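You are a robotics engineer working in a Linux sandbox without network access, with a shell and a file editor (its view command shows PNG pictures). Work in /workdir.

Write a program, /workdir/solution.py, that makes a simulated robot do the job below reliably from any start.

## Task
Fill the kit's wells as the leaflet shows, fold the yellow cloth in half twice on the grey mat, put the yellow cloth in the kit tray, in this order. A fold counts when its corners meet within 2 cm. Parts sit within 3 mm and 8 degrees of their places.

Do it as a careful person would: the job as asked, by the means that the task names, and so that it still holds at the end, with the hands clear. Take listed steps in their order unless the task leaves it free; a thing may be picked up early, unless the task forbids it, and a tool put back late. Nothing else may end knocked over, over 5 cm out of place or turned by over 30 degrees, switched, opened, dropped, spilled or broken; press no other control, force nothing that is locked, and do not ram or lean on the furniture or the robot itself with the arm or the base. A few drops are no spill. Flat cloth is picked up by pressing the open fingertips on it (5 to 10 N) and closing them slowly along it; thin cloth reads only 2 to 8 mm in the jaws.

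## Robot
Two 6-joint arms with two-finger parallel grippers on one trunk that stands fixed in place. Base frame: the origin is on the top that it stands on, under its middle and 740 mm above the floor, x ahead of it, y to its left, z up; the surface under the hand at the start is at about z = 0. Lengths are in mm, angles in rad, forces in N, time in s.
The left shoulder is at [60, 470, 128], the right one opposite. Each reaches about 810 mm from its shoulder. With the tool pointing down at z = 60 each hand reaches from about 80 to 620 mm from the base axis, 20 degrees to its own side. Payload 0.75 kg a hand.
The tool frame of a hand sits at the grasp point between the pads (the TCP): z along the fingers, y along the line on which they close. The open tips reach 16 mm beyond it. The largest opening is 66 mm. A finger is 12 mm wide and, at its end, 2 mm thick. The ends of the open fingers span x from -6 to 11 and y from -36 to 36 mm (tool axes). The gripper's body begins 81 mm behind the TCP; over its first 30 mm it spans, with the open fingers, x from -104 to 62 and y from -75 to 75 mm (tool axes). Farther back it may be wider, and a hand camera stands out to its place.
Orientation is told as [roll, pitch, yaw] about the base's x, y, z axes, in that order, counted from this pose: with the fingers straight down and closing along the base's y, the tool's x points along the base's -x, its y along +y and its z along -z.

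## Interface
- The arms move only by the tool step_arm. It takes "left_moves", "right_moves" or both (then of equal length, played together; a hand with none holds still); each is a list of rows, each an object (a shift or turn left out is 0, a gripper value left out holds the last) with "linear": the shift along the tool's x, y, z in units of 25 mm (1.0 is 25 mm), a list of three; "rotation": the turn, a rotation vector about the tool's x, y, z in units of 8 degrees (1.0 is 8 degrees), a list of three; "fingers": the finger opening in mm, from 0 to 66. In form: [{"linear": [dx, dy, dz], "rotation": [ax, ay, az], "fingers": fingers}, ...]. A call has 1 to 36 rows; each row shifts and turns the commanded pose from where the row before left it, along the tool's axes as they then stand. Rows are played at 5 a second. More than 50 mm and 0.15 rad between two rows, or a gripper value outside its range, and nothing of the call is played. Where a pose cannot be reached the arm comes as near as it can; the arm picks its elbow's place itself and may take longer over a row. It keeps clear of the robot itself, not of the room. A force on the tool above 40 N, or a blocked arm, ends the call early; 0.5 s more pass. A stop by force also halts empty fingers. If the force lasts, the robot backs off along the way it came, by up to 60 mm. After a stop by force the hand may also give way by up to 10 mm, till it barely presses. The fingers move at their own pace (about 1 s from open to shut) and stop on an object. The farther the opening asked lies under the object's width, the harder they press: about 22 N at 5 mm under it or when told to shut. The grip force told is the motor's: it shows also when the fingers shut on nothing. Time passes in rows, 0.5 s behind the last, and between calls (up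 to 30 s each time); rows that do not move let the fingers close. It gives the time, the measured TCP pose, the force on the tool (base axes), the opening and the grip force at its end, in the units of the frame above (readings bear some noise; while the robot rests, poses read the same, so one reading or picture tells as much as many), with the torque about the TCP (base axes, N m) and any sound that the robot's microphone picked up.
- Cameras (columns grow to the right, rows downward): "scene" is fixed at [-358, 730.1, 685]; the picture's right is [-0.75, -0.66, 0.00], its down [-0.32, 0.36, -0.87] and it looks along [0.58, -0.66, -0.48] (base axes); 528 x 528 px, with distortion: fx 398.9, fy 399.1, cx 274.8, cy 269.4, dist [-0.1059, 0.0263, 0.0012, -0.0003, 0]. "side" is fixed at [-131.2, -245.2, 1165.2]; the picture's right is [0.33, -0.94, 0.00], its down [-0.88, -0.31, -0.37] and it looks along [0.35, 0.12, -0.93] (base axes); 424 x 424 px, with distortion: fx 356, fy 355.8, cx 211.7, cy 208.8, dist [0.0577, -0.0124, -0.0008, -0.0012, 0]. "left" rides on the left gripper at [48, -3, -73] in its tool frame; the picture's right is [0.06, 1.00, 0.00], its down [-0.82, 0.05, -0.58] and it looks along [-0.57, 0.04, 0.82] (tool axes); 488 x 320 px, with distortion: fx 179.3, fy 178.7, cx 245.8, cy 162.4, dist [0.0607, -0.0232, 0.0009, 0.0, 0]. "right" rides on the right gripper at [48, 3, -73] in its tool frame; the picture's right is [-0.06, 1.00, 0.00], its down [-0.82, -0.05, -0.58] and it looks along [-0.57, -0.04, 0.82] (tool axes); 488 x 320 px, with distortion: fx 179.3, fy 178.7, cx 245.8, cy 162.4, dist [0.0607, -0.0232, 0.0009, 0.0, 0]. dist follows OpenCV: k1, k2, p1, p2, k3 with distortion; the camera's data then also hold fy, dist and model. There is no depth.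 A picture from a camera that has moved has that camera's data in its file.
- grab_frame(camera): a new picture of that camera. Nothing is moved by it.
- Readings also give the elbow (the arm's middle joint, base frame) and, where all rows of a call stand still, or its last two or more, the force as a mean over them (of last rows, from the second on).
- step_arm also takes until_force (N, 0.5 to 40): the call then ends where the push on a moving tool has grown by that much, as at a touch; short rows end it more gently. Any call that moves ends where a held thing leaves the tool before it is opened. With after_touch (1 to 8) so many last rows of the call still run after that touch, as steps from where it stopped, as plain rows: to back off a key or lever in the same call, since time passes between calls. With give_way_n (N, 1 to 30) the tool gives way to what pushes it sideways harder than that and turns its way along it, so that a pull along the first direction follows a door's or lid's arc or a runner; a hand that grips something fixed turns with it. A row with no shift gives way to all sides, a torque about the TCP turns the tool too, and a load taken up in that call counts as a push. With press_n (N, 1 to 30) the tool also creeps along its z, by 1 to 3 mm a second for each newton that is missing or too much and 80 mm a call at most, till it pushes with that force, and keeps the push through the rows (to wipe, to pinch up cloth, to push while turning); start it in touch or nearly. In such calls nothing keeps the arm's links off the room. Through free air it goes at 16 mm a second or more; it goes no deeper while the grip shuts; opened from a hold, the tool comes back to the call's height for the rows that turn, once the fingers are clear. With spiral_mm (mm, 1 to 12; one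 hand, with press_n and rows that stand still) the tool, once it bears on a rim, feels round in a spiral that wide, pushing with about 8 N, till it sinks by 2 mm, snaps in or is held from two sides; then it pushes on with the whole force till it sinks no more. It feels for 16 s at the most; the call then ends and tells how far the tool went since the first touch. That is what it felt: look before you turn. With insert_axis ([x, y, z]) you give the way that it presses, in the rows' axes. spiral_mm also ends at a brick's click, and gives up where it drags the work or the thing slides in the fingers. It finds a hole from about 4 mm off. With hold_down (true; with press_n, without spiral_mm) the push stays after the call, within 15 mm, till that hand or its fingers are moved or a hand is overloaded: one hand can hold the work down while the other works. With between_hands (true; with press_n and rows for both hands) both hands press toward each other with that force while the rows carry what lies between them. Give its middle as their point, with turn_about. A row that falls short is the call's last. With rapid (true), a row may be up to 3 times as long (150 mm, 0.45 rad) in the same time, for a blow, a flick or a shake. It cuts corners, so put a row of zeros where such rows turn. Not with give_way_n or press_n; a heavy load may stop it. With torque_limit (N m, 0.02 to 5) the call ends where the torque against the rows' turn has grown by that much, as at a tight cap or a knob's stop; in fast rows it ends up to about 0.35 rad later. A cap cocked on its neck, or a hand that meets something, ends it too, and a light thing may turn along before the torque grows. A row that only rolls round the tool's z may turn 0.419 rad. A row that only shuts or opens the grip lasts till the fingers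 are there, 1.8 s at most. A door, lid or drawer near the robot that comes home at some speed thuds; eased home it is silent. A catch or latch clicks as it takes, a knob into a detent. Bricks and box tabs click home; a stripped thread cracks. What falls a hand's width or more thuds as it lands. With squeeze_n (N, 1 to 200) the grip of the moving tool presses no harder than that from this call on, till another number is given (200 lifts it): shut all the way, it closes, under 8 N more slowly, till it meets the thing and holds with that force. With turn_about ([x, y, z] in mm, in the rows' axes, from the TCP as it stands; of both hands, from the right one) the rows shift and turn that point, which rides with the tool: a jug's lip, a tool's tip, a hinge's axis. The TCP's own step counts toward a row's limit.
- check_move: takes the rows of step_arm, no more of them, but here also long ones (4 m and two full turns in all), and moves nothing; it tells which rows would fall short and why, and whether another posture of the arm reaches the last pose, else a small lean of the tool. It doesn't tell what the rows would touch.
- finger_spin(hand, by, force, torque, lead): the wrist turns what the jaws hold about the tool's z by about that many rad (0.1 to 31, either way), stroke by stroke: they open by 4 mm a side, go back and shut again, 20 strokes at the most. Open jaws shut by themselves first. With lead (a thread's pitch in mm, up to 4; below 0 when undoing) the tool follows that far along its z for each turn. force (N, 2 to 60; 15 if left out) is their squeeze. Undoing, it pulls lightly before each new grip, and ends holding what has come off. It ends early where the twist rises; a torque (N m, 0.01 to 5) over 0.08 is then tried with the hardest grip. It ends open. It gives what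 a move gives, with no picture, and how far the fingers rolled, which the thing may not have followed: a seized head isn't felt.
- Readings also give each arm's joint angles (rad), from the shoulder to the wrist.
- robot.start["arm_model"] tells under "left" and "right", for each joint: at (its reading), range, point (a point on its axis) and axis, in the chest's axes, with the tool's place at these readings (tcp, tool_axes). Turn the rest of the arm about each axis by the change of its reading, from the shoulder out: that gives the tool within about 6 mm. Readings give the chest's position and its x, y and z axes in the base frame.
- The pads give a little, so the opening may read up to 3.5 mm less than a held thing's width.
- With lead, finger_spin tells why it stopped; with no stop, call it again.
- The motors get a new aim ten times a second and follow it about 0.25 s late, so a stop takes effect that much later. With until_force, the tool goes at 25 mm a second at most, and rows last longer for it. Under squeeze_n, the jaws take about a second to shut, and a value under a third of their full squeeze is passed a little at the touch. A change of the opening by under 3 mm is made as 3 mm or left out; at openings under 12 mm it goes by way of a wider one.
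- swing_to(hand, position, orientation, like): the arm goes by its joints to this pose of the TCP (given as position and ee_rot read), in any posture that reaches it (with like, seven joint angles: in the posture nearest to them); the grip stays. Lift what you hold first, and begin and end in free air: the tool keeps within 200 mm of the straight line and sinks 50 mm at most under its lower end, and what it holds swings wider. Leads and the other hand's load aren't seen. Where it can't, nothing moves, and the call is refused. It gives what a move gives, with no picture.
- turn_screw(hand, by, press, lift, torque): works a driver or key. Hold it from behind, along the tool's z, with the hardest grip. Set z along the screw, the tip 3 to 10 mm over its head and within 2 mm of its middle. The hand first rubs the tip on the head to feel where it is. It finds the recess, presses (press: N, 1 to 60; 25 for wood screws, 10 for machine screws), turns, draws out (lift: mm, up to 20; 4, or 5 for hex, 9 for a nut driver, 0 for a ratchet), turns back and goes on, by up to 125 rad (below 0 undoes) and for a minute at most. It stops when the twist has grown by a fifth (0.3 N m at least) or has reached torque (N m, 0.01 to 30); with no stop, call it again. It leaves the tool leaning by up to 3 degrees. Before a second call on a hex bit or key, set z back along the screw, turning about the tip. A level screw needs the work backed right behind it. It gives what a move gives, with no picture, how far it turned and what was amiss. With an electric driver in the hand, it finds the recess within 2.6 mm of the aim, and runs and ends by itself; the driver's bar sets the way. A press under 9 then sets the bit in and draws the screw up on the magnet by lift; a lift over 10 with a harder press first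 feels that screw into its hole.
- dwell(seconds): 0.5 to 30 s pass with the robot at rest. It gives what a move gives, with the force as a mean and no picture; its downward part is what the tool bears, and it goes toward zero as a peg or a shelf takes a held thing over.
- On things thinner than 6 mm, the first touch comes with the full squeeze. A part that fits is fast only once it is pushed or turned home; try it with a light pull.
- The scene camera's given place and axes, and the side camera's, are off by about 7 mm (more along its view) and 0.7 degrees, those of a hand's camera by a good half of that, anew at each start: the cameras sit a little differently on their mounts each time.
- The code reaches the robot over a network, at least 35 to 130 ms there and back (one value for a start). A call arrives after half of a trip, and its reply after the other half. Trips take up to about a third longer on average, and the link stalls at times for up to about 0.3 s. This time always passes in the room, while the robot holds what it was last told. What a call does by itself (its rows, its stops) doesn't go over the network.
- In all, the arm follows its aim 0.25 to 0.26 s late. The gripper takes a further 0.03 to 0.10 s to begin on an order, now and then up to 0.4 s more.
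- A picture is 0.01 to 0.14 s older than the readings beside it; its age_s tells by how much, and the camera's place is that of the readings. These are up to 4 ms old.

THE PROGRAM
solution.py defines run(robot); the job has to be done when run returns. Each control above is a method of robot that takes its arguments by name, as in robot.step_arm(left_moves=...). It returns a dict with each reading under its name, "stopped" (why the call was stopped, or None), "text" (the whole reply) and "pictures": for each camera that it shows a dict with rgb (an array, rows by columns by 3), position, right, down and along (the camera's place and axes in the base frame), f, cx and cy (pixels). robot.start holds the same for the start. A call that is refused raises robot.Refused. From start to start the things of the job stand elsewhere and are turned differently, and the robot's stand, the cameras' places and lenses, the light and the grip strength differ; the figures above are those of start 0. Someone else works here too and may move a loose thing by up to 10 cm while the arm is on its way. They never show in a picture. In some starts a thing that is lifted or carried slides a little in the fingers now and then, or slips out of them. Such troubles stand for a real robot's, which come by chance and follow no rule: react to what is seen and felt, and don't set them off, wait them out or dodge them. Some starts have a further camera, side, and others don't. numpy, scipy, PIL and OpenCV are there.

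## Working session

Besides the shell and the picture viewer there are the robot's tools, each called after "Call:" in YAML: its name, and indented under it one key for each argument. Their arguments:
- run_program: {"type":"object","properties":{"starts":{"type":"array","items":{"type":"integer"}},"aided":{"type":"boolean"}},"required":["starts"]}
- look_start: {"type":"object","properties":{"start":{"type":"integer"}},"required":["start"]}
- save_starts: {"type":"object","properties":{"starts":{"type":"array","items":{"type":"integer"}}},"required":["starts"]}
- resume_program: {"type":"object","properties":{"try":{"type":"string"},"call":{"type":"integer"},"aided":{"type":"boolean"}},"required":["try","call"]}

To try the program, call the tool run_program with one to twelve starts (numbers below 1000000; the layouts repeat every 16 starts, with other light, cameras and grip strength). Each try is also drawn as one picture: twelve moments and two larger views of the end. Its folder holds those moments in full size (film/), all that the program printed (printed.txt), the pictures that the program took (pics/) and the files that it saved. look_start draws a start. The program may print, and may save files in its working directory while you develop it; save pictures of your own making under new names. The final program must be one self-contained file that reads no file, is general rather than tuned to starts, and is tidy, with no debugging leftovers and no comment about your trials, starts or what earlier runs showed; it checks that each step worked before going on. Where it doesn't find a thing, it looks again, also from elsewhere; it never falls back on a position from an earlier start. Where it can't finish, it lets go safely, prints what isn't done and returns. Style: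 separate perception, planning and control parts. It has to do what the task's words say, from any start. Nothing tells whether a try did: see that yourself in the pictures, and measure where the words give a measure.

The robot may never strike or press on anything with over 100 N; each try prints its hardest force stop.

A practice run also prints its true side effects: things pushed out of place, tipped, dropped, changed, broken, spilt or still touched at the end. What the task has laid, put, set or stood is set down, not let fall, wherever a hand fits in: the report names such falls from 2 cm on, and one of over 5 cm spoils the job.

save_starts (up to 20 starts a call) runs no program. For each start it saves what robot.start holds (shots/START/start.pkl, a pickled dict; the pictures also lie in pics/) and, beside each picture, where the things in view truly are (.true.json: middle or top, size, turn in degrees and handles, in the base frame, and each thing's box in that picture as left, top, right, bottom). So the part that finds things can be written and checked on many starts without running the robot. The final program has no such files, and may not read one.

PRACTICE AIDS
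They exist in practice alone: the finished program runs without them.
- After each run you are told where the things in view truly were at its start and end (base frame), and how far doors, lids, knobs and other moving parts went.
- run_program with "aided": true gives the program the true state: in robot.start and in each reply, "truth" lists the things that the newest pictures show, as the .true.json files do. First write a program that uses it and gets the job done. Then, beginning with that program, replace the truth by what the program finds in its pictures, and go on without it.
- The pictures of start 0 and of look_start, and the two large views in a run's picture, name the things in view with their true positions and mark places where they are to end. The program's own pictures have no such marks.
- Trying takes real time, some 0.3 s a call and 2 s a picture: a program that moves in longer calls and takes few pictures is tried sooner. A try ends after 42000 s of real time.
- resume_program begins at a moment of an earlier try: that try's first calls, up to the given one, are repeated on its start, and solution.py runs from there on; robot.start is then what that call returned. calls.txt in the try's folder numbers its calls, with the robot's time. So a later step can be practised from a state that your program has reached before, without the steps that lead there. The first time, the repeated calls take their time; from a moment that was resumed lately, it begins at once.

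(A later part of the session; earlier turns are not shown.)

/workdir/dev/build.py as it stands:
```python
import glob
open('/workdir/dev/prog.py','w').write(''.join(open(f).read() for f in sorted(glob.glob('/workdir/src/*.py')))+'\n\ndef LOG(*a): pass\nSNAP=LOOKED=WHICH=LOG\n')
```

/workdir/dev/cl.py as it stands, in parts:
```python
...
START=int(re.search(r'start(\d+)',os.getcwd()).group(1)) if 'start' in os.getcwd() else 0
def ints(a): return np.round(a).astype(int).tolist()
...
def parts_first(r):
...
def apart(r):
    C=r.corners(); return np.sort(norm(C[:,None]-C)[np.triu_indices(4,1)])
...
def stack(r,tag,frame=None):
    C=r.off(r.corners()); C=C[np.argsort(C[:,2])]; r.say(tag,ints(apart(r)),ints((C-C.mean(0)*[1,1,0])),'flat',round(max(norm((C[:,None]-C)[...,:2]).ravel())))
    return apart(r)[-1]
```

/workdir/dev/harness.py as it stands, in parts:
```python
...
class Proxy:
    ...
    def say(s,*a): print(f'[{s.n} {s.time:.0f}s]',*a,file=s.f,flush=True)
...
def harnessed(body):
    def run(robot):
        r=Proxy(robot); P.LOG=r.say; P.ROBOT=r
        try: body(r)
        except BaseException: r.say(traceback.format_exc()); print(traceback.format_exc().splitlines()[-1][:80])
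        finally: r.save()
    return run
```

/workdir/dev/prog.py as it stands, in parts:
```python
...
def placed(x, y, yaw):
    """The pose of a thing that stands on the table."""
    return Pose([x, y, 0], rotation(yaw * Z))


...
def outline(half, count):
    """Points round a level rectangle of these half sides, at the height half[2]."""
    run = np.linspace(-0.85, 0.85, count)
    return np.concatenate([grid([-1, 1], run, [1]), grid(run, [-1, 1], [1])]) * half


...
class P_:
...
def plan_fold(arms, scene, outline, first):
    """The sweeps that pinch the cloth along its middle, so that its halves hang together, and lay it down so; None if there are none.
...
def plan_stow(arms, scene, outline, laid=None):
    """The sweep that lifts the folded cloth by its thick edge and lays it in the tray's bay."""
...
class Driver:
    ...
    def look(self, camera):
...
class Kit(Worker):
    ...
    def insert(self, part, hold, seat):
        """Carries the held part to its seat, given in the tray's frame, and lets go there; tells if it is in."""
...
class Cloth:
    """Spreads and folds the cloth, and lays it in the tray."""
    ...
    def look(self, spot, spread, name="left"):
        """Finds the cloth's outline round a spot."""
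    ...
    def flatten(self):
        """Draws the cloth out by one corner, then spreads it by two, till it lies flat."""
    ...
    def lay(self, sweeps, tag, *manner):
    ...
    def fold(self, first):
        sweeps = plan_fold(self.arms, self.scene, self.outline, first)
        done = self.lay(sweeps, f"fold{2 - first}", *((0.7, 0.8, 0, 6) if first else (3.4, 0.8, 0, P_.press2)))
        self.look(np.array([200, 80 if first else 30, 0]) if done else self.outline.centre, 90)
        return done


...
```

```bash
cd /workdir; cat src/84_cloth.py src/45_find_cloth.py
```

```text
# ======================================================================================
# The job: the cloth
# ======================================================================================

PARKS = {"left": tool_pose([300, 400, 230], -60 * DEG), "right": tool_pose([260, -330, 230], 45 * DEG)}


class Grips:
    """The hands as they pinch, carry and release the cloth."""

    def __init__(self, driver, scene):
        self.driver, self.scene, self.hands = driver, scene, driver.hands

    def park(self, name):
        if norm(self.hands[name].goal.p - PARKS[name].p) > 30:
            self.driver.swing(self.scene, name, PARKS[name], FULL_GAP)

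    def approach(self, sweeps, outline):
        """Brings the hands above their pinches; tells if the cloth still lies there."""
        if "right" not in sweeps:
            self.park("right")
        elif norm((self.hands["left"].goal.p - sweeps["right"].poses[0].p)[:2]) < 300:
            self.park("left")
        for name in sorted(sweeps, reverse=True):
            self.driver.swing(self.scene, name, sweeps[name].poses[0].shifted(HOVER * Z), sweeps[name].gap)
        return not any([outline.has_moved(self.driver.look(name)) for name in sweeps])

    def set_down(self, sweeps, tolerance, force):
        """Presses the fingertips on the cloth."""
        above = {name: sweep.poses[0].shifted(12 * Z) for name, sweep in sweeps.items()}
        self.driver.move({name: pose.shifted(20 * Z) for name, pose in above.items()}, speed=120)
        for name in sweeps:
            self.hands[name].accept()
        if self.driver.move(above, speed=50):
            raise Hindered("a hand met something")
        self.driver.settle(above, tolerance=tolerance, tries=4, upright=0)
        self.driver.press({name: sweep.poses[0] for name, sweep in sweeps.items()}, force)

    def pinch(self, sweeps, tolerance=2.0, keep=0, force=6):
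        """Presses the open fingertips on the cloth and shuts them along it; gives the least thickness that a hand then holds."""
        self.set_down(sweeps, tolerance, force)
        touched = {name: sweep.poses[0].inverse()(self.hands[name].pose(TIP)) - TIP for name, sweep in sweeps.items()}
        self.driver.slide_fingers({name: keep * sweep.side for name, sweep in sweeps.items()}, 0)
        self.driver.relax()
        LOG("pinched", *[f"{name[0]} {touched[name] * [1, -sweep.side, -1]} {round(self.hands[name].force[2])}N gap {self.hands[name].gap}" for name, sweep in sweeps.items()])
        return min(self.hands[name].gap for name in sweeps)

    def slide(self, sweeps):
        """Draws the cloth along under the shut fingertips."""
        self.set_down(sweeps, 3.0, 6)
        self.driver.move({name: sweep.poses[1] for name, sweep in sweeps.items()}, speed=50)
        LOG("slid", [(self.hands[name].pose(TIP), self.hands[name].force) for name in sweeps])
        self.driver.relax()
        self.lift(sweeps)

    def carry(self, sweeps, first, last=None, speed=110):
        """Takes the hands through some of their stops together, to the end even if the cloth slips from one."""
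        routes = {name: sweep.poses[first:last] for name, sweep in sweeps.items()}
        for _ in range(4):
            if not self.driver.move(routes, speed):
                return
            passed = min(np.argmin([norm(pose.p - self.hands[name].pose.p) for pose in route]) for name, route in routes.items())
            routes = {name: route[passed:] for name, route in routes.items()}

    def land(self, sweeps):
        """Corrects the height at which the hands have come to rest."""
        self.driver.settle({name: sweep.poses[-1] for name, sweep in sweeps.items()}, tolerance=1.5, tries=2, upright=1)
        LOG("landed", {name: (self.hands[name].pose(TIP) - sweep.poses[-1](TIP), self.hands[name].gap) for name, sweep in sweeps.items()})

    def lift(self, names):
        self.driver.move({name: self.hands[name].goal.shifted(70 * Z) for name in names}, speed=80)

    def open_out(self, sweeps):
        """Opens the outer fingers, so that the pinched ridges lie flat again."""
        self.driver.slide_fingers({name: sweep.side for name, sweep in sweeps.items()}, P_.gap + 4)
        self.lift(sweeps)

    def draw_off(self, sweeps):
        """Opens the hands a little and draws them on, so that the pinched ridge falls over as a fold."""
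        self.driver.grip(dict.fromkeys(sweeps, RELEASE_GAP))
        self.driver.move({name: self.hands[name].goal.shifted(3 * Z - DRAW_OFF * sweep.side * unit(sweep.poses[-1].R[:, 1] * [1, 1, 0]))
                          for name, sweep in sweeps.items()}, speed=60)
        self.lift(sweeps)


class Cloth:
    """Spreads and folds the cloth, and lays it in the tray."""

    def __init__(self, driver, scene, views):
        self.driver, self.scene, self.arms = driver, scene, driver.arms
        self.grips = Grips(driver, scene)
        self.square, self.creased = place_for_square(scene), []
        self.outline = Outline(views, scene, scene.mat.p, 500, 4)

    def look(self, spot, spread, name="left"):
        """Finds the cloth's outline round a spot."""
        self.grips.park(OTHER[name])
        views = []
        for _ in range(3):
            for pose in cloth_lookouts(self.arms[name], spot, spread):
                self.driver.swing(self.scene, name, pose, FULL_GAP)
                views.append(self.driver.look(name))
            self.outline = Outline(views, self.scene, spot, 400, 2)
            if self.outline.sure.mean() > 0.97:
                break
            spot = self.outline.points[~self.outline.sure].mean(0)
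        LOOKED(self, len(views))

    def is_spread(self):
        """Whether the cloth lies flat and square, but for the tuck in its far edge."""
        (right, _, left, near), skew, stray = self.outline.shape(X, 210)
        return 282 < near < 312 and (left + right) / 2 > 250 and min(left, right) > 235 and skew < 5 * DEG and stray < 8

    def take(self, sweeps, least=0.7, *manner):
        """Pinches the cloth; tells if all hands hold it at least so thick, and else leaves them clear of it."""
        if not (sweeps and self.grips.approach(sweeps, self.outline)):
            return False
        if self.grips.pinch(sweeps, *manner) > least:
            return True
        LOG("MISSED")
        self.driver.slide_fingers(dict.fromkeys(sweeps, 0), P_.gap + 4)
        self.grips.lift(sweeps)
        return False

    def open_further(self, kind, sweeps):
        """Makes one of the opening moves; tells if it could."""
        if kind == "slide":
            if not self.grips.approach(sweeps, self.outline):
                return False
            self.grips.slide(sweeps)
            return True
        if not self.take(sweeps):
            return False
        self.grips.carry(sweeps, 1, 4, speed=150)
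        SNAP("open hang", self.square, tuple(sweeps))
        self.grips.carry(sweeps, 4)
        self.grips.land(sweeps)
        self.creased = [sweep.poses[-1](TIP) for sweep in sweeps.values() if kind != "drag"]
        (self.grips.draw_off if kind == "spread" else self.grips.open_out)(sweeps)
        return True

    def flatten(self):
        """Draws the cloth out by one corner, then spreads it by two, till it lies flat."""
        failures = slides = 0
        for _ in range(P_.rounds):
            moves = (move for move in opening_moves(self.arms, self.scene, self.outline, self.square, self.creased) if move[0] != "slide" or slides < 3)
            kind, sweeps = next(itertools.islice(moves, failures // 2, None), (None, None))
            try:
                done = sweeps and self.open_further(kind, sweeps)
            except Hindered as reason:
                LOG("HINDERED", reason)
                self.driver.relax()
                self.grips.lift(sweeps)
                done = False
            failures, slides = 0 if done else failures + 1, slides + 1 if kind == "slide" else 0
            self.look(self.square.p - 15 * X, 150)
            if kind == "spread" and done and self.is_spread():
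                return True
        return False

    def lay(self, sweeps, tag, *manner):
        if not self.take(sweeps, *manner):
            return False
        SNAP(tag + " pinch", placed(0, 0, 0), tuple(sweeps))
        self.grips.carry(sweeps, 1, -3, speed=100)
        SNAP(tag + " hang", placed(0, 0, 0), tuple(sweeps))
        self.grips.carry(sweeps, -3, speed=100)
        self.grips.land(sweeps)
        SNAP(tag + " land", placed(0, 0, 0), tuple(sweeps))
        self.grips.draw_off(sweeps)
        self.creased = []
        return True

    def fold(self, first):
        sweeps = plan_fold(self.arms, self.scene, self.outline, first)
        done = self.lay(sweeps, f"fold{2 - first}", *((0.7, 0.8, 0, 6) if first else (3.4, 0.8, 0, P_.press2)))
        self.look(np.array([200, 80 if first else 30, 0]) if done else self.outline.centre, 90)
        return done


# ======================================================================================
# Perception: the cloth
# ======================================================================================

@dataclass(eq=False)
class Corner:
    """A corner of the cloth's outline: its tip, the way into it, how much it looks like one of the cloth's own, and its place on the outline."""
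    tip: np.ndarray
    inward: np.ndarray
    merit: float
    place: int


class Outline:
    """The outline of the cloth within a square round a spot, each place as the views from most nearly above show it."""

    def __init__(self, views, scene, spot, half, cell, height=1.5):
        self.origin, count = at_height(spot, height) - [half, half, 0], int(2 * half / cell)
        axis = (np.arange(count) + 0.5) * cell - 0.5
        points = self.origin + np.stack(np.meshgrid(axis, axis, [0]), -1)[:, :, 0]
        values, weights = [], []
        for view in views:
            pixels, sight = view.project(points).astype(np.float32), points - view.pose.p
            values.append(cv2.remap(view.yellowness, pixels, None, cv2.INTER_LINEAR))
            weights.append(view.lookup(view.hidden, pixels)[1] * (300 * sight[..., 2] / norm(sight) ** 2) ** 16)
        best = np.max(weights, 0)
        value = np.average(values, 0, np.array(weights) + 1e-30)
        value[(best == 0) | (abs(scene.leaflet.inverse()(points)) < LEAFLET_HALF + 9 * Z).all(-1)] = 0
        size = (int(count * cell),) * 2
        self.unseen = cv2.copyMakeBorder(cv2.resize(np.uint8(best == 0), size)[1:-1, 1:-1], 1, 1, 1, 1, cv2.BORDER_CONSTANT, value=1)
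        sheen = (value > 0.18) & (abs(scene.mat.inverse()(points)) < MAT_HALF + [-8, -8, 99]).all(-1)
        value = np.maximum(value, 0.6 * cv2.erode(np.uint8(sheen), np.ones((3, 3)), iterations=int(4 / cell)))
        mask = np.uint8(cv2.resize(value.astype(np.float32), size, interpolation=cv2.INTER_CUBIC) > 0.45)
        contours = cv2.findContours(mask, cv2.RETR_EXTERNAL, cv2.CHAIN_APPROX_NONE)[0]
        contour = max(contours, key=cv2.contourArea, default=np.zeros((1, 1, 2), np.int32))
        self.area = cv2.contourArea(contour)
        self.mask = cv2.drawContours(np.zeros_like(mask), [contour], 0, 1, -1)
        self.centre = self.origin * [1, 1, 0] + np.r_[np.argwhere(self.mask).mean(0)[::-1], 0]
        self.points = self.origin * [1, 1, 0] + self.evened(contour[::-1, 0])
        self.sure = self.at(cv2.dilate(self.unseen, np.ones((7, 7))), self.points) == 0

    @staticmethod
    def evened(contour):
        """Points 1 mm apart on a closed line of cells."""
        line = gaussian_filter1d(contour.astype(float), 1, axis=0, mode="wrap")
        line = np.r_[line, line[:1]]
        run = np.r_[0, np.cumsum(norm(np.diff(line, axis=0)))]
        steps = np.arange(0, max(run[-1], 1))
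        return np.c_[np.interp(steps, run, line[:, 0]), np.interp(steps, run, line[:, 1]), 0 * steps]

    def at(self, image, points):
        cells = np.clip(np.rint(points - self.origin).astype(int), 0, len(image) - 1)
        return image[cells[..., 1], cells[..., 0]]

    def along(self, place, steps):
        return self.points[(place + np.asarray(steps)) % len(self.points)]

    def corners(self):
        """The outline's outward corners, anticlockwise: the sharp ones, and those whose tip is tucked in."""
        places, found = np.arange(len(self.points)), []
        for step, corner_at in ((12, self.sharp_corner), (40, self.blunt_corner)):
            ahead, behind = (unit(self.along(places, sign * step) - self.points) for sign in (1, -1))
            opening = np.arctan2(np.cross(ahead, behind)[:, 2], (ahead * behind).sum(1)) % (2 * np.pi)
            sharpest = (opening == minimum_filter1d(opening, 7 + 2 * step, mode="wrap")) & (opening < 150 * DEG)
            found += map(corner_at, np.flatnonzero(sharpest & minimum_filter1d(self.sure, 31, mode="wrap")))
        kept = []
        for corner in sorted(found, key=lambda corner: -corner.merit):
            if all(norm(self.points[corner.place] - self.points[other.place]) > 28 for other in kept):
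                kept.append(corner)
        return sorted(kept, key=lambda corner: corner.place)

    def arms_at(self, place, first, last):
        """The outline's two stretches on either side of a place: their middles and ways, the angle between them and how crooked they are."""
        arms = np.array([self.along(place, sign * np.arange(first, last)) for sign in (1, -1)])
        half = (last - first) // 2
        middles, ways = arms.mean(1), unit(arms[:, half:].mean(1) - arms[:, :half].mean(1))
        angle = np.arctan2(np.cross(*ways)[2], ways[0] @ ways[1]) % (2 * np.pi)
        return middles, ways, angle, abs(np.cross(arms - middles[:, None], ways[:, None])[..., 2]).mean()

    def sharp_corner(self, place):
        middles, ways, angle, crooked = self.arms_at(place, 4, 27)
        blunt = abs(np.cross(self.points[place] - middles, ways)[:, 2]).mean()
        merit = np.exp(-((angle - 88 * DEG) / (30 * DEG)) ** 2 - (crooked / 0.8) ** 2 - (blunt / 3.5) ** 2)
        return Corner(self.points[place], unit(ways.sum(0)), merit, place)

    def blunt_corner(self, place):
        middles, ways, angle, crooked = self.arms_at(place, 30, 90)
        if abs(angle - 88 * DEG) > 45 * DEG:
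            return self.sharp_corner(place)
        tip = middles[0] + ways[0] * np.cross(middles[1] - middles[0], ways[1])[2] / np.sin(angle)
        merit = 0.6 * np.exp(-((angle - 85 * DEG) / (30 * DEG)) ** 2 - (crooked / 2) ** 2 - (norm(self.points - tip).min() / 25) ** 2)
        return Corner(tip, unit(ways.sum(0)), merit, place) if merit > 0.1 else self.sharp_corner(place)

    def edge(self, first, second):
        """The outline from one corner on to another."""
        return np.r_[[first.tip], self.along(first.place, np.arange(30, (second.place - first.place) % len(self.points) - 29)), [second.tip]]

    def foothold(self, tip, inner, gap):
        """The place nearest to a corner at which both fingertips, open by gap along inner, stand on the cloth; None if there is none."""
        axes = np.array([inner, np.cross(Z, inner)])
        steps = grid(np.arange(10, 75, 1.5), np.arange(-54, 55, 1.5))
        feet = np.r_[[(-gap / 2 - 7, 0)], grid([-gap / 2, gap / 2], [-13, 13])] @ axes
        steps = steps[self.at(self.mask, tip + steps[:, None] @ axes + feet).all(1)]
        return tip + steps[(abs(steps) @ [2.5, 1]).argmin()] @ axes if len(steps) else None

    def side_line(self, start, end):
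        """The straight line, in homogeneous form, that fits the outline between two of its corners."""
        x, y, _ = placed(*start[:2], bearing(end - start)).inverse()(self.points).T
        near = self.points[(abs(y) < 25) & (x > 15) & (x < norm(end - start) - 15)]
        along_x, along_y, x, y = cv2.fitLine(np.float32(np.r_[near, [start, end]][:, :2]), cv2.DIST_HUBER, 0, 0.01, 0.001).ravel().astype(float)
        return np.cross([x, y, 1], [along_x, along_y, 0])

    def quad(self, way):
        """The points in which the lines of the four sides meet, anticlockwise, the first side running most nearly in this way."""
        turn = cv2.minAreaRect(self.points[:, :2].astype(np.float32))[2] * DEG
        tips = self.points[(self.points @ heading(turn + (np.arange(4) + 0.5) * np.pi / 2).T).argmax(0)]
        lines = np.array([self.side_line(*ends) for ends in zip(tips, np.roll(tips, -1, 0))])
        meets = np.cross(np.roll(lines, 1, 0), lines)
        tips = np.nan_to_num(meets / (meets[:, 2:] + 1e-9)) * [1, 1, 0]
        return np.roll(tips, -(unit(np.roll(tips, -1, 0) - tips) @ way).argmax(), 0)

    def shape(self, way, depth=np.inf):
        """The lengths of the quad's sides, how far its first and last corner are from square, and how far the outline strays from it within a depth of these."""
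        tips = self.quad(way)
        sides = np.roll(tips, -1, 0) - tips
        beyond = np.cross(self.points[:, None] - tips, unit(sides))[..., 2]
        stray = abs(beyond.max(1))[-beyond[:, 3] < depth].max(initial=0)
        return norm(sides), np.arcsin(abs(unit(sides[[0, 2]]) @ unit(sides[3])).max()), stray

    def has_moved(self, view):
        """Whether a view shows bare table well inside the outline."""
        inside = np.argwhere(cv2.erode(self.mask, np.ones((21, 21)))[::4, ::4])[:, ::-1] * 4
        values, seen = view.lookup(view.yellowness, view.project(self.origin + np.c_[inside, np.zeros(len(inside))]))
        LOG("bare", seen.sum(), (values[seen] < 0.12).sum())
        return (values[seen] < 0.12).sum() > 25 + 0.03 * seen.sum()
```

```bash
cd /workdir; cat src/60_control.py src/80_job.py src/82_kit.py
```

```text
# ======================================================================================
# Control: moving the hands
# ======================================================================================

ROW_SHIFT, ROW_TURN, MOST_ROWS = 25.0, 8 * DEG, 36
OTHER = {"left": "right", "right": "left"}


class Hand:
    """One arm as it is driven: where it is, and what it has been told.

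    The joints stop short of their aim by their friction and hang below it by the arm's weight, so
    the pose that is commanded leads the wanted one by both.
    """

    PLAY = np.array([4.5, 8, 8, 0.5, 1, 5]) * 1e-3
    GIVE = np.array([0, 2.2, 3.2, 13, 13, 0]) * 1e-6

    def __init__(self, name, start):
        self.name = name
        self.arm = Arm(start["arm_model"][name], np.array(start["chest position"]))
        self.take(start)
        self.arm.mount = self.read.inverse() * View(start["pictures"][name]).read_pose
        self.command = self.read
        self.lead, self.bias = np.zeros(6), np.zeros(6)
        self.aim, self.push = self.joints, 0.0

    def take(self, reply):
        roll, pitch, yaw = reply[self.name + "_ee_rot"]
        self.read = tool_pose(reply[self.name + "_position"], yaw, pitch, roll)
        self.joints = self.arm.read_joints(self.read)
        self.gap = reply[self.name + "_finger_gap"]
        self.force = np.array(reply[self.name + "_wrist_force"])

    @property
    def pose(self):
        """Where the tool truly is."""
        return self.arm.true_pose(self.joints)

    @property
    def goal(self):
        """Where the tool was last meant to be."""
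        return self.arm.true_pose(self.aim)

    @property
    def surfaces(self):
        return self.arm.surfaces(self.joints, hand_points(self.gap))

    def sag(self, q):
        return np.array([0, 0.002 + 0.018 * self.arm.levers(q)[0], 0.010, 0, 0, 0])

    def give(self, q):
        """How far the joints give way to the force with which the fingertips are to push on the table."""
        if not self.push:
            return 0
        heights = np.array([self.arm.read_pose(q + step)(TIP)[2] for step in 1e-3 * np.eye(6)]) - self.arm.read_pose(q)(TIP)[2]
        return self.GIVE * self.push * heights * 1e3

    def row_to(self, q):
        """The row that brings the joints from their last aim to q, or as far toward it as a row can."""
        self.lead = np.clip(self.lead + 5 * (q - self.aim), -self.PLAY, self.PLAY)
        self.aim = q
        step = self.command.inverse() * self.arm.read_pose(self.arm.within_reach(q + self.lead + self.bias - self.sag(q) - self.give(q)))
        shift, turn = step.p, rotation_vector(step.R)
        share = 1 / max(norm(shift) / 49.5, norm(turn) / 0.148, 1)
        self.command = self.command * Pose(share * shift, rotation(share * turn))
        return {"linear": (share * shift / ROW_SHIFT).tolist(), "rotation": (share * turn / ROW_TURN).tolist()}

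    def restart(self, command):
        """Goes on from where the joints are, the robot's commanded pose being this one."""
        self.command, self.aim = command, self.joints
        self.lead, self.bias = np.zeros(6), np.zeros(6)

    def go_on(self):
        """Goes on after the robot has made the pose in which it rests its commanded one."""
        self.command, self.aim, self.bias = self.read, self.joints, self.sag(self.joints)

    def accept(self):
        """Takes the place where the joints have come to rest as their aim, without moving them."""
        self.bias = self.arm.read_joints(self.command) - self.joints - self.lead + self.sag(self.joints)
        self.aim = self.joints


class Driver:
    """Plays paths of true tool poses on the robot and takes pictures."""

    def __init__(self, robot):
        self.robot = robot
        self.hands = {name: Hand(name, robot.start) for name in ("left", "right")}
        self.arms = {name: hand.arm for name, hand in self.hands.items()}
        self.fixed_cameras = [name for name in robot.start["pictures"] if name not in self.hands]

    def take(self, reply):
        for hand in self.hands.values():
            hand.take(reply)
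        return reply

    def look(self, camera):
        view = View(self.robot.grab_frame(camera=camera)["pictures"][camera])
        if camera in self.hands:
            hand = self.hands[camera]
            view.hand, view.gap = camera, hand.gap
            view.joints = hand.arm.read_joints(view.read_pose * hand.arm.mount.inverse())
            view.pose = hand.arm.true_pose(view.joints) * hand.arm.true_mount()
            view.hide_fingers(hand.arm.true_mount())
            view.hide_small(self.hands[OTHER[camera]].surfaces[0], 16)
        return view

    def synchronise(self, name):
        """Makes the commanded pose known again, by a swing to where the hand is."""
        hand = self.hands[name]
        hand.restart(hand.arm.read_pose(hand.arm.within_reach(hand.joints - hand.sag(hand.joints))))
        angles = Rotation.from_matrix(hand.command.R @ POINTING_DOWN).as_euler("xyz")
        try:
            self.take(self.robot.swing_to(hand=name, position=hand.command.p.tolist(), orientation=angles.tolist()))
        except self.robot.Refused:
            LOG("refused sync")

    def play(self, paths, gaps=None, **options):
        """Plays lists of joint angles, one for each row, and gives why that was stopped, if it was.

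        gaps gives a hand's opening, or a list of openings for the rows.
        """
        count = max(len(path) for path in paths.values())
        for first in range(0, count, MOST_ROWS):
            moves, commanded = {}, {}
            for name, path in paths.items():
                hand, rows = self.hands[name], []
                commanded[name] = [hand.command]
                for index in range(first, min(first + MOST_ROWS, count)):
                    rows.append(hand.row_to(path[min(index, len(path) - 1)]))
                    commanded[name].append(hand.command)
                    if gaps and name in gaps:
                        openings = np.atleast_1d(gaps[name])
                        rows[-1]["fingers"] = float(np.clip(openings[min(index, len(openings) - 1)], 0, FULL_GAP))
                moves[name + "_moves"] = rows
            reply = self.take(self.robot.step_arm(**moves, **options))
            stopped = reply["stopped"]
            if stopped or "press_n" in options:
                for name in paths:
                    hand = self.hands[name]
                    if stopped and "on the row's line" in stopped:
                        hand.restart(nearest_on_path(commanded[name], hand.read.p))
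                    elif stopped:
                        hand.go_on()
                    else:
                        hand.restart(hand.read)
                return stopped
            short = [name for name in paths if any(key.startswith(name + " hand out of reach") for key in reply)]
            for name in short:
                LOG("SHORT", [v for k, v in reply.items() if "out of reach" in k])
                self.synchronise(name)
            if short:
                return "out of reach"
        return None

    def move(self, routes, speed=200.0, gaps=None, rest=0, **options):
        """Moves hands together along straight lines through poses, and waits rest rows."""
        routes = {name: [self.hands[name].goal] + (route if isinstance(route, list) else [route]) for name, route in routes.items()}
        paths = joint_paths(self.arms, routes, speed)
        return self.play({name: path + path[-1:] * rest for name, path in paths.items()}, gaps, **options)

    def swing(self, scene, name, pose, gap):
        """Takes a hand that stands free to a pose, keeping clear of all things and of the other arm."""
        hand = self.hands[name]
        rows = free_swing(hand.arm, scene, hand.aim, hand.arm.joints(pose), hand_points(max(gap, hand.gap)), self.hands[OTHER[name]].surfaces)
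        return self.play({name: rows}, {name: gap})

    def settle(self, goals, point=TIP, tolerance=0.6, tries=3, upright=0.3):
        """Corrects hands that stand free near their goals till a point of the tool is within tolerance; its height counts by upright."""
        for _ in range(tries):
            off = {}
            for name, goal in goals.items():
                self.hands[name].accept()
                miss = self.hands[name].pose(point) - goal(point)
                if norm(miss * [1, 1, upright]) > tolerance:
                    off[name] = goal if upright else goal.shifted(np.clip(miss[2], -3, 3) * Z)
            if not off:
                return
            self.move(off, speed=20)

    def grip(self, gaps, **options):
        """Opens or shuts fingers where the hands stand."""
        self.take(self.robot.step_arm(**{name + "_moves": [{"fingers": float(gap)}] for name, gap in gaps.items()}, **options))

    def slide_fingers(self, sides, gap, **options):
        """Opens or shuts hands slowly, moving each so that its finger on one side (1 or -1, along y) stays put, or rises to keep the other up."""
        hands = {name: self.hands[name] for name in sides}
        starts = {name: (hand.goal, hand.gap) for name, hand in hands.items()}

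        def pose_at(name, opening):
            start, first = starts[name]
            shift = sides[name] * (first - opening) / 2 * start.R[:, 1]
            return start.shifted(shift + max(-2 * shift[2], 0) * (opening > first) * Z)

        for _ in range(4):
            ends = {name: np.maximum([hand.gap, gap], 13) for name, hand in hands.items()}
            count = 2 + int(max(np.ptp(pair) for pair in ends.values()) / 5.5)
            openings = {name: np.r_[np.linspace(*ends[name], count)[int(hand.gap > 13):], gap, gap] for name, hand in hands.items()}
            paths = {name: [hand.arm.joints(pose_at(name, opening)) for opening in openings[name]] for name, hand in hands.items()}
            if not self.play(paths, openings, **options):
                return

    def press(self, goals, force):
        """Sets fingertips that stand just above their goals on the table, and pushes them down with a force."""
        self.move(goals, speed=25)
        for name in goals:
            hand = self.hands[name]
            LOG("touch", name, hand.pose(TIP) - goals[name](TIP), hand.force)
            hand.aim, hand.push = hand.arm.joints(hand.goal.shifted(np.clip(hand.pose(TIP)[2] - 1, 0, 3) * Z)), force
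        self.play({name: [self.hands[name].aim] * 2 for name in goals})

    def relax(self):
        for hand in self.hands.values():
            hand.push = 0.0


class Worker:
    """Moves one hand about among the things on the table."""

    def __init__(self, driver, scene, name):
        self.driver, self.scene, self.name = driver, scene, name
        self.hand = driver.hands[name]
        self.load = np.zeros((0, 3))

    def move(self, route, gap=None, **options):
        return self.driver.move({self.name: route}, gaps=None if gap is None else {self.name: gap}, **options)

    def travel(self, goal, gap=None, without=()):
        """Brings the hand over all things to the goal, or as near above it as there is room."""
        body = np.r_[hand_points(gap or self.hand.gap), hand_points(self.hand.gap), self.load]
        route = route_over(self.hand.arm, self.scene, self.hand.goal, goal, body, 14, without)
        if route[0].p[2] > self.hand.goal.p[2] + 3:
            self.move(route[0], speed=120)
        return self.move(route[1:], gap)

    def look_round(self, spots, gap=None, without=()):
        """Views of these spots of the table, each from two sides and from above all parts."""
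        views = []
        for spot in spots:
            for pose in lookouts(self.hand.arm, spot):
                self.travel(pose, gap, without)
                views.append(self.driver.look(self.name))
        return views


# ======================================================================================
# The job
# ======================================================================================

# Poses from which the hands look the table over, high above all on it: x, y, z, yaw and pitch in degrees.
SURVEY = [{"left": (270, 300, 300, -30, 10), "right": (230, -270, 300, 0, 15)},
          {"left": (340, 330, 240, 10, 20), "right": (330, -400, 250, -10, 20)},
          {"left": (290, 260, 190, -50, -10), "right": (330, -330, 200, 55, 10)},
          {"left": (240, 230, 260, -90, 5), "right": (230, -290, 165, 90, 5)},
          {"left": (250, 240, 170, -150, 10), "right": (250, -170, 165, 115, 15)},
          {"left": (290, 200, 190, -115, -15), "right": (270, -100, 230, 60, 10)},
          {"left": (280, 70, 170, -95, -10), "right": (230, -230, 165, 30, 15)},
          {"left": (170, 70, 200, -60, -5), "right": (190, -300, 190, -15, -15)}]


def survey(driver):
    """Looks the table over with both hands and calibrates them; gives the scene and the views."""
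    for name in driver.hands:
        driver.synchronise(name)
    driver.move({name: Pose(at_height(hand.pose.p - 30 * X, max(hand.pose.p[2], 280)), hand.pose.R) for name, hand in driver.hands.items()},
                gaps=dict.fromkeys(driver.hands, FULL_GAP))
    views, mounts = [], {name: [] for name in driver.hands}
    for stop in SURVEY:
        driver.move({name: tool_pose(spot[:3], spot[3] * DEG, spot[4] * DEG) for name, spot in stop.items()}, rest=1)
        for name in stop:
            views.append(driver.look(name))
            mounts[name].append(driver.hands[name].read.inverse() * views[-1].read_pose)
    for name, arm in driver.arms.items():
        arm.mount = Pose(np.mean([m.p for m in mounts[name]], 0), Rotation.from_matrix([m.R for m in mounts[name]]).mean().as_matrix())
    for view in views:
        arm = driver.arms[view.hand]
        view.joints = arm.read_joints(view.read_pose * arm.mount.inverse())
    scene, miss = calibrate(driver.arms, views)
    return scene, views, miss


# ======================================================================================
# The job: filling the wells
# ======================================================================================

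class Kit(Worker):
    """Puts the parts into their wells with the right hand."""

    def __init__(self, driver, scene):
        super().__init__(driver, scene, "right")

    def fill(self, part):
        for _ in range(6):
            grasp, seat = plan_transfer(self.hand.arm, self.scene, part)
            hold = self.pick(part, grasp)
            if hold and self.insert(part, hold, self.scene.tray.inverse() * seat):
                return
            self.find_again(part)
        raise Unfinished(f"the {part.name} is not in its well")

    def find_again(self, part):
        """Looks for a part near where it was, then all over the table."""
        self.load = np.zeros((0, 3))
        last = self.scene.parts.pop(part).p
        self.move(Pose(at_height(self.hand.goal.p, max(self.hand.goal.p[2], 140)), self.hand.goal.R), speed=120)
        views = []
        for spots in ([last], SEARCH_SPOTS[:2], SEARCH_SPOTS[2:]):
            views += self.look_round(spots, FULL_GAP)
            pose = search_part(views, part, self.scene)
            LOG("again", part.name, pose and pose.p)
            if pose:
                self.scene.parts[part] = pose
                return
        raise Unfinished(f"the {part.name} can't be found")

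    def aim_at(self, part, grasp):
        """Looks at the part, and gives the grasp moved to where it stands; None if it is gone."""
        pose = fit_resting_part([self.driver.look("right")], part, self.scene.parts[part])
        if pose is None:
            return None
        shift, self.scene.parts[part] = pose.p - self.scene.parts[part].p, pose
        LOG("aim", part.name, shift)
        return grasp.shifted(shift)

    def pick(self, part, grasp):
        """Grasps a standing part; gives its pose in the tool frame, or None."""
        self.travel(grasp.shifted((part.height - part.grip_height + 20) * Z), open_gap(part))
        grasp = self.aim_at(part, grasp)
        if grasp is None:
            return None
        self.driver.settle({"right": grasp.shifted((self.hand.goal.p[2] - grasp.p[2]) * Z)}, tolerance=2.5)
        if self.move(grasp, speed=70):
            return None
        grasp = self.aim_at(part, grasp)
        if grasp is None:
            return None
        self.driver.settle({"right": grasp}, tolerance=1.1)
        hold = self.hand.pose.inverse() * placed(*self.scene.parts[part].p[:2], grasp.facing)
        self.driver.grip({"right": 0})
        LOG("gripped", self.hand.gap, hold(part.grip_height * Z))
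        if abs(self.hand.gap + 3 - 2 * part.radius_at(part.grip_height)) > 9:
            self.driver.grip({"right": open_gap(part)})
            return None
        return hold.shifted(-hold(part.grip_height * Z)[1] * Y)

    def insert(self, part, hold, seat):
        """Carries the held part to its seat, given in the tray's frame, and lets go there; tells if it is in."""
        driver, scene, hand = self.driver, self.scene, self.hand
        above = seat.shifted((FOAM_TOP + 13 - TRAY_FLOOR) * Z)
        lookout = above.shifted(-66 * X * (part.mark == "black"))
        self.load = hold(part.rings(np.linspace(0, part.height, 6)))
        route = lowest_route(hand.arm, scene, hand.goal.shifted(8 * Z), scene.tray * above * hold.inverse(),
                             np.r_[hand_points(hand.gap), self.load], 10, [part])
        self.move(route[0], speed=60) or self.move(route[1:] + [scene.tray * lookout * hold.inverse()], speed=130)
        for attempt in range(8):
            scene.parts[part] = hand.pose * hold
            hold = hand.gap > 1.5 and self.line_up(part, hold, above)
            if not hold:
                return False
            self.lower(scene.tray * seat * hold.inverse())
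            foot = (scene.tray * seat).inverse()((hand.pose * hold).p)
            LOG("down", foot, hand.force, hand.gap)
            if foot[2] < 6:
                break
            self.move([scene.tray * pose * hold.inverse() for pose in (above, lookout)], speed=40)
        else:
            raise Unfinished("jam")
        driver.grip({"right": release_gap(part)})
        self.load = np.zeros((0, 3))
        scene.parts[part] = scene.tray * seat
        self.move(hand.goal.shifted((part.height - part.grip_height + 22) * Z), speed=100)
        return True

    def line_up(self, part, hold, above):
        """Measures the held part and the tray, and sets the part's foot over its well; gives how it is held."""
        view = self.driver.look("right")
        seen = fit_held_part(view, part, self.hand.pose, hold)
        if seen is None:
            return None
        LOG("held", seen.p - hold.p, rotation_vector(seen.R @ hold.R.T) / DEG, self.hand.gap)
        hold = seen
        for other, pose in {**self.scene.parts, part: self.hand.pose * hold}.items():
            view.hide(pose(other.rings(other.heights)))
        tray = fit_tray(view, self.scene.tray)
        if tray is None:
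            raise Unfinished("no tray")
        LOG("tray", tray.p - self.scene.tray.p)
        self.scene.tray = tray
        goal = tray * above * hold.inverse()
        if norm(goal.p - self.hand.pose.p) > 4:
            self.move(goal, speed=70)
        self.driver.settle({"right": goal}, hold.p, 1.2, 2)
        LOG("lined", self.hand.pose(hold.p) - goal(hold.p))
        return hold

    def lower(self, seated):
        """Lowers the held part into its well, in steps that are each aimed anew till it is at the rim."""
        rim = FOAM_TOP - TRAY_FLOOR
        for height in (rim + 8, rim + 4):
            self.hand.accept()
            self.move(seated.shifted(height * Z), speed=20)
            LOG("step", self.hand.pose(TIP) - seated(TIP))
        self.hand.accept()
        self.move([seated.shifted((rim + 1) * Z), seated.shifted(-6 * Z)], speed=22, until_force=5)
```

```bash
cd /workdir; cat > exps/025.py <<'EOF'
import sys; sys.path.insert(0,'/workdir/dev')
from cl import *
def body(r):
    k=START%12
    d,scene,views=parts_first(r)
    c=Cloth(d,scene,views); look=c.look
    def capped(*a,**kw):
        look(*a,**kw)
        if r.time>600 and r.stage=='open': raise TimeUp
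    c.look=capped
    press=8+5*(k%2); r.say('press2',press,'square',c.square.p)
    STOW=[(16,1,44,9),(16,0,44,9),(10,1,36,5),(30,0,44,12)]
    try:
        c.look(c.outline.centre,130)
        for trial in range(4):
            r.stage='open'
            if not c.flatten(): continue
            r.say('FLAT'); r.stage='fold1'
            if not (c.fold(True) or c.fold(True)): continue
            r.say('RESULT1',ints(apart(r)[:2]))
            if apart(r)[1]>45: continue
            r.stage='fold2'; P_.hands2=1 if (k//2+trial)%3==2 else 2
            if P_.hands2==2 and not plan_fold(c.arms,scene,c.outline,False): P_.hands2=1
            for P_.press2 in (press,15,20):
                r.say('press2',P_.press2,'hands',P_.hands2)
                if c.fold(False): break
            else: continue
            worst=stack(r,f'RESULT2 hands {P_.hands2}')
            for j in range(2):
                if worst>50: break
                last=j==1 or r.time>580
                v=(k+j*(1+k//4)+trial)%4; P_.stow_inset,P_.stow_keep,P_.stow_gap,P_.stow_press=STOW[v]; r.stage=f'stow{v}'
                sw=plan_stow(c.arms,scene,c.outline,None if last else placed(205,75,np.pi/2))
                if not c.lay(sw,r.stage,0.7,1.5,P_.stow_keep,P_.stow_press): r.say('no stow',bool(sw)); break
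                c.look(scene.tray([-40,0,0]),50,'right') if last else c.look(np.array([200,30,0]),90)
                worst=stack(r,f'RESULT3 v{v} tray {last}')
                if last: return
            if r.time>480: return
    except TimeUp: r.say('time up')
run=harnessed(body)
EOF
python3 dev/build.py; cp exps/025.py solution.py; cd /tmp && python3 -c "
import sys; sys.path.insert(0,'/workdir'); import solution"; free -m; df -h /workdir | tail -1; du -sh /workdir/runs
```

```text
               total        used        free      shared  buff/cache   available
Mem:            3984         383        3226          13         605        3601
Swap:              0           0           0
/dev/vda        252G  6.6G   75G   9% /
4.6G	/workdir/runs
```

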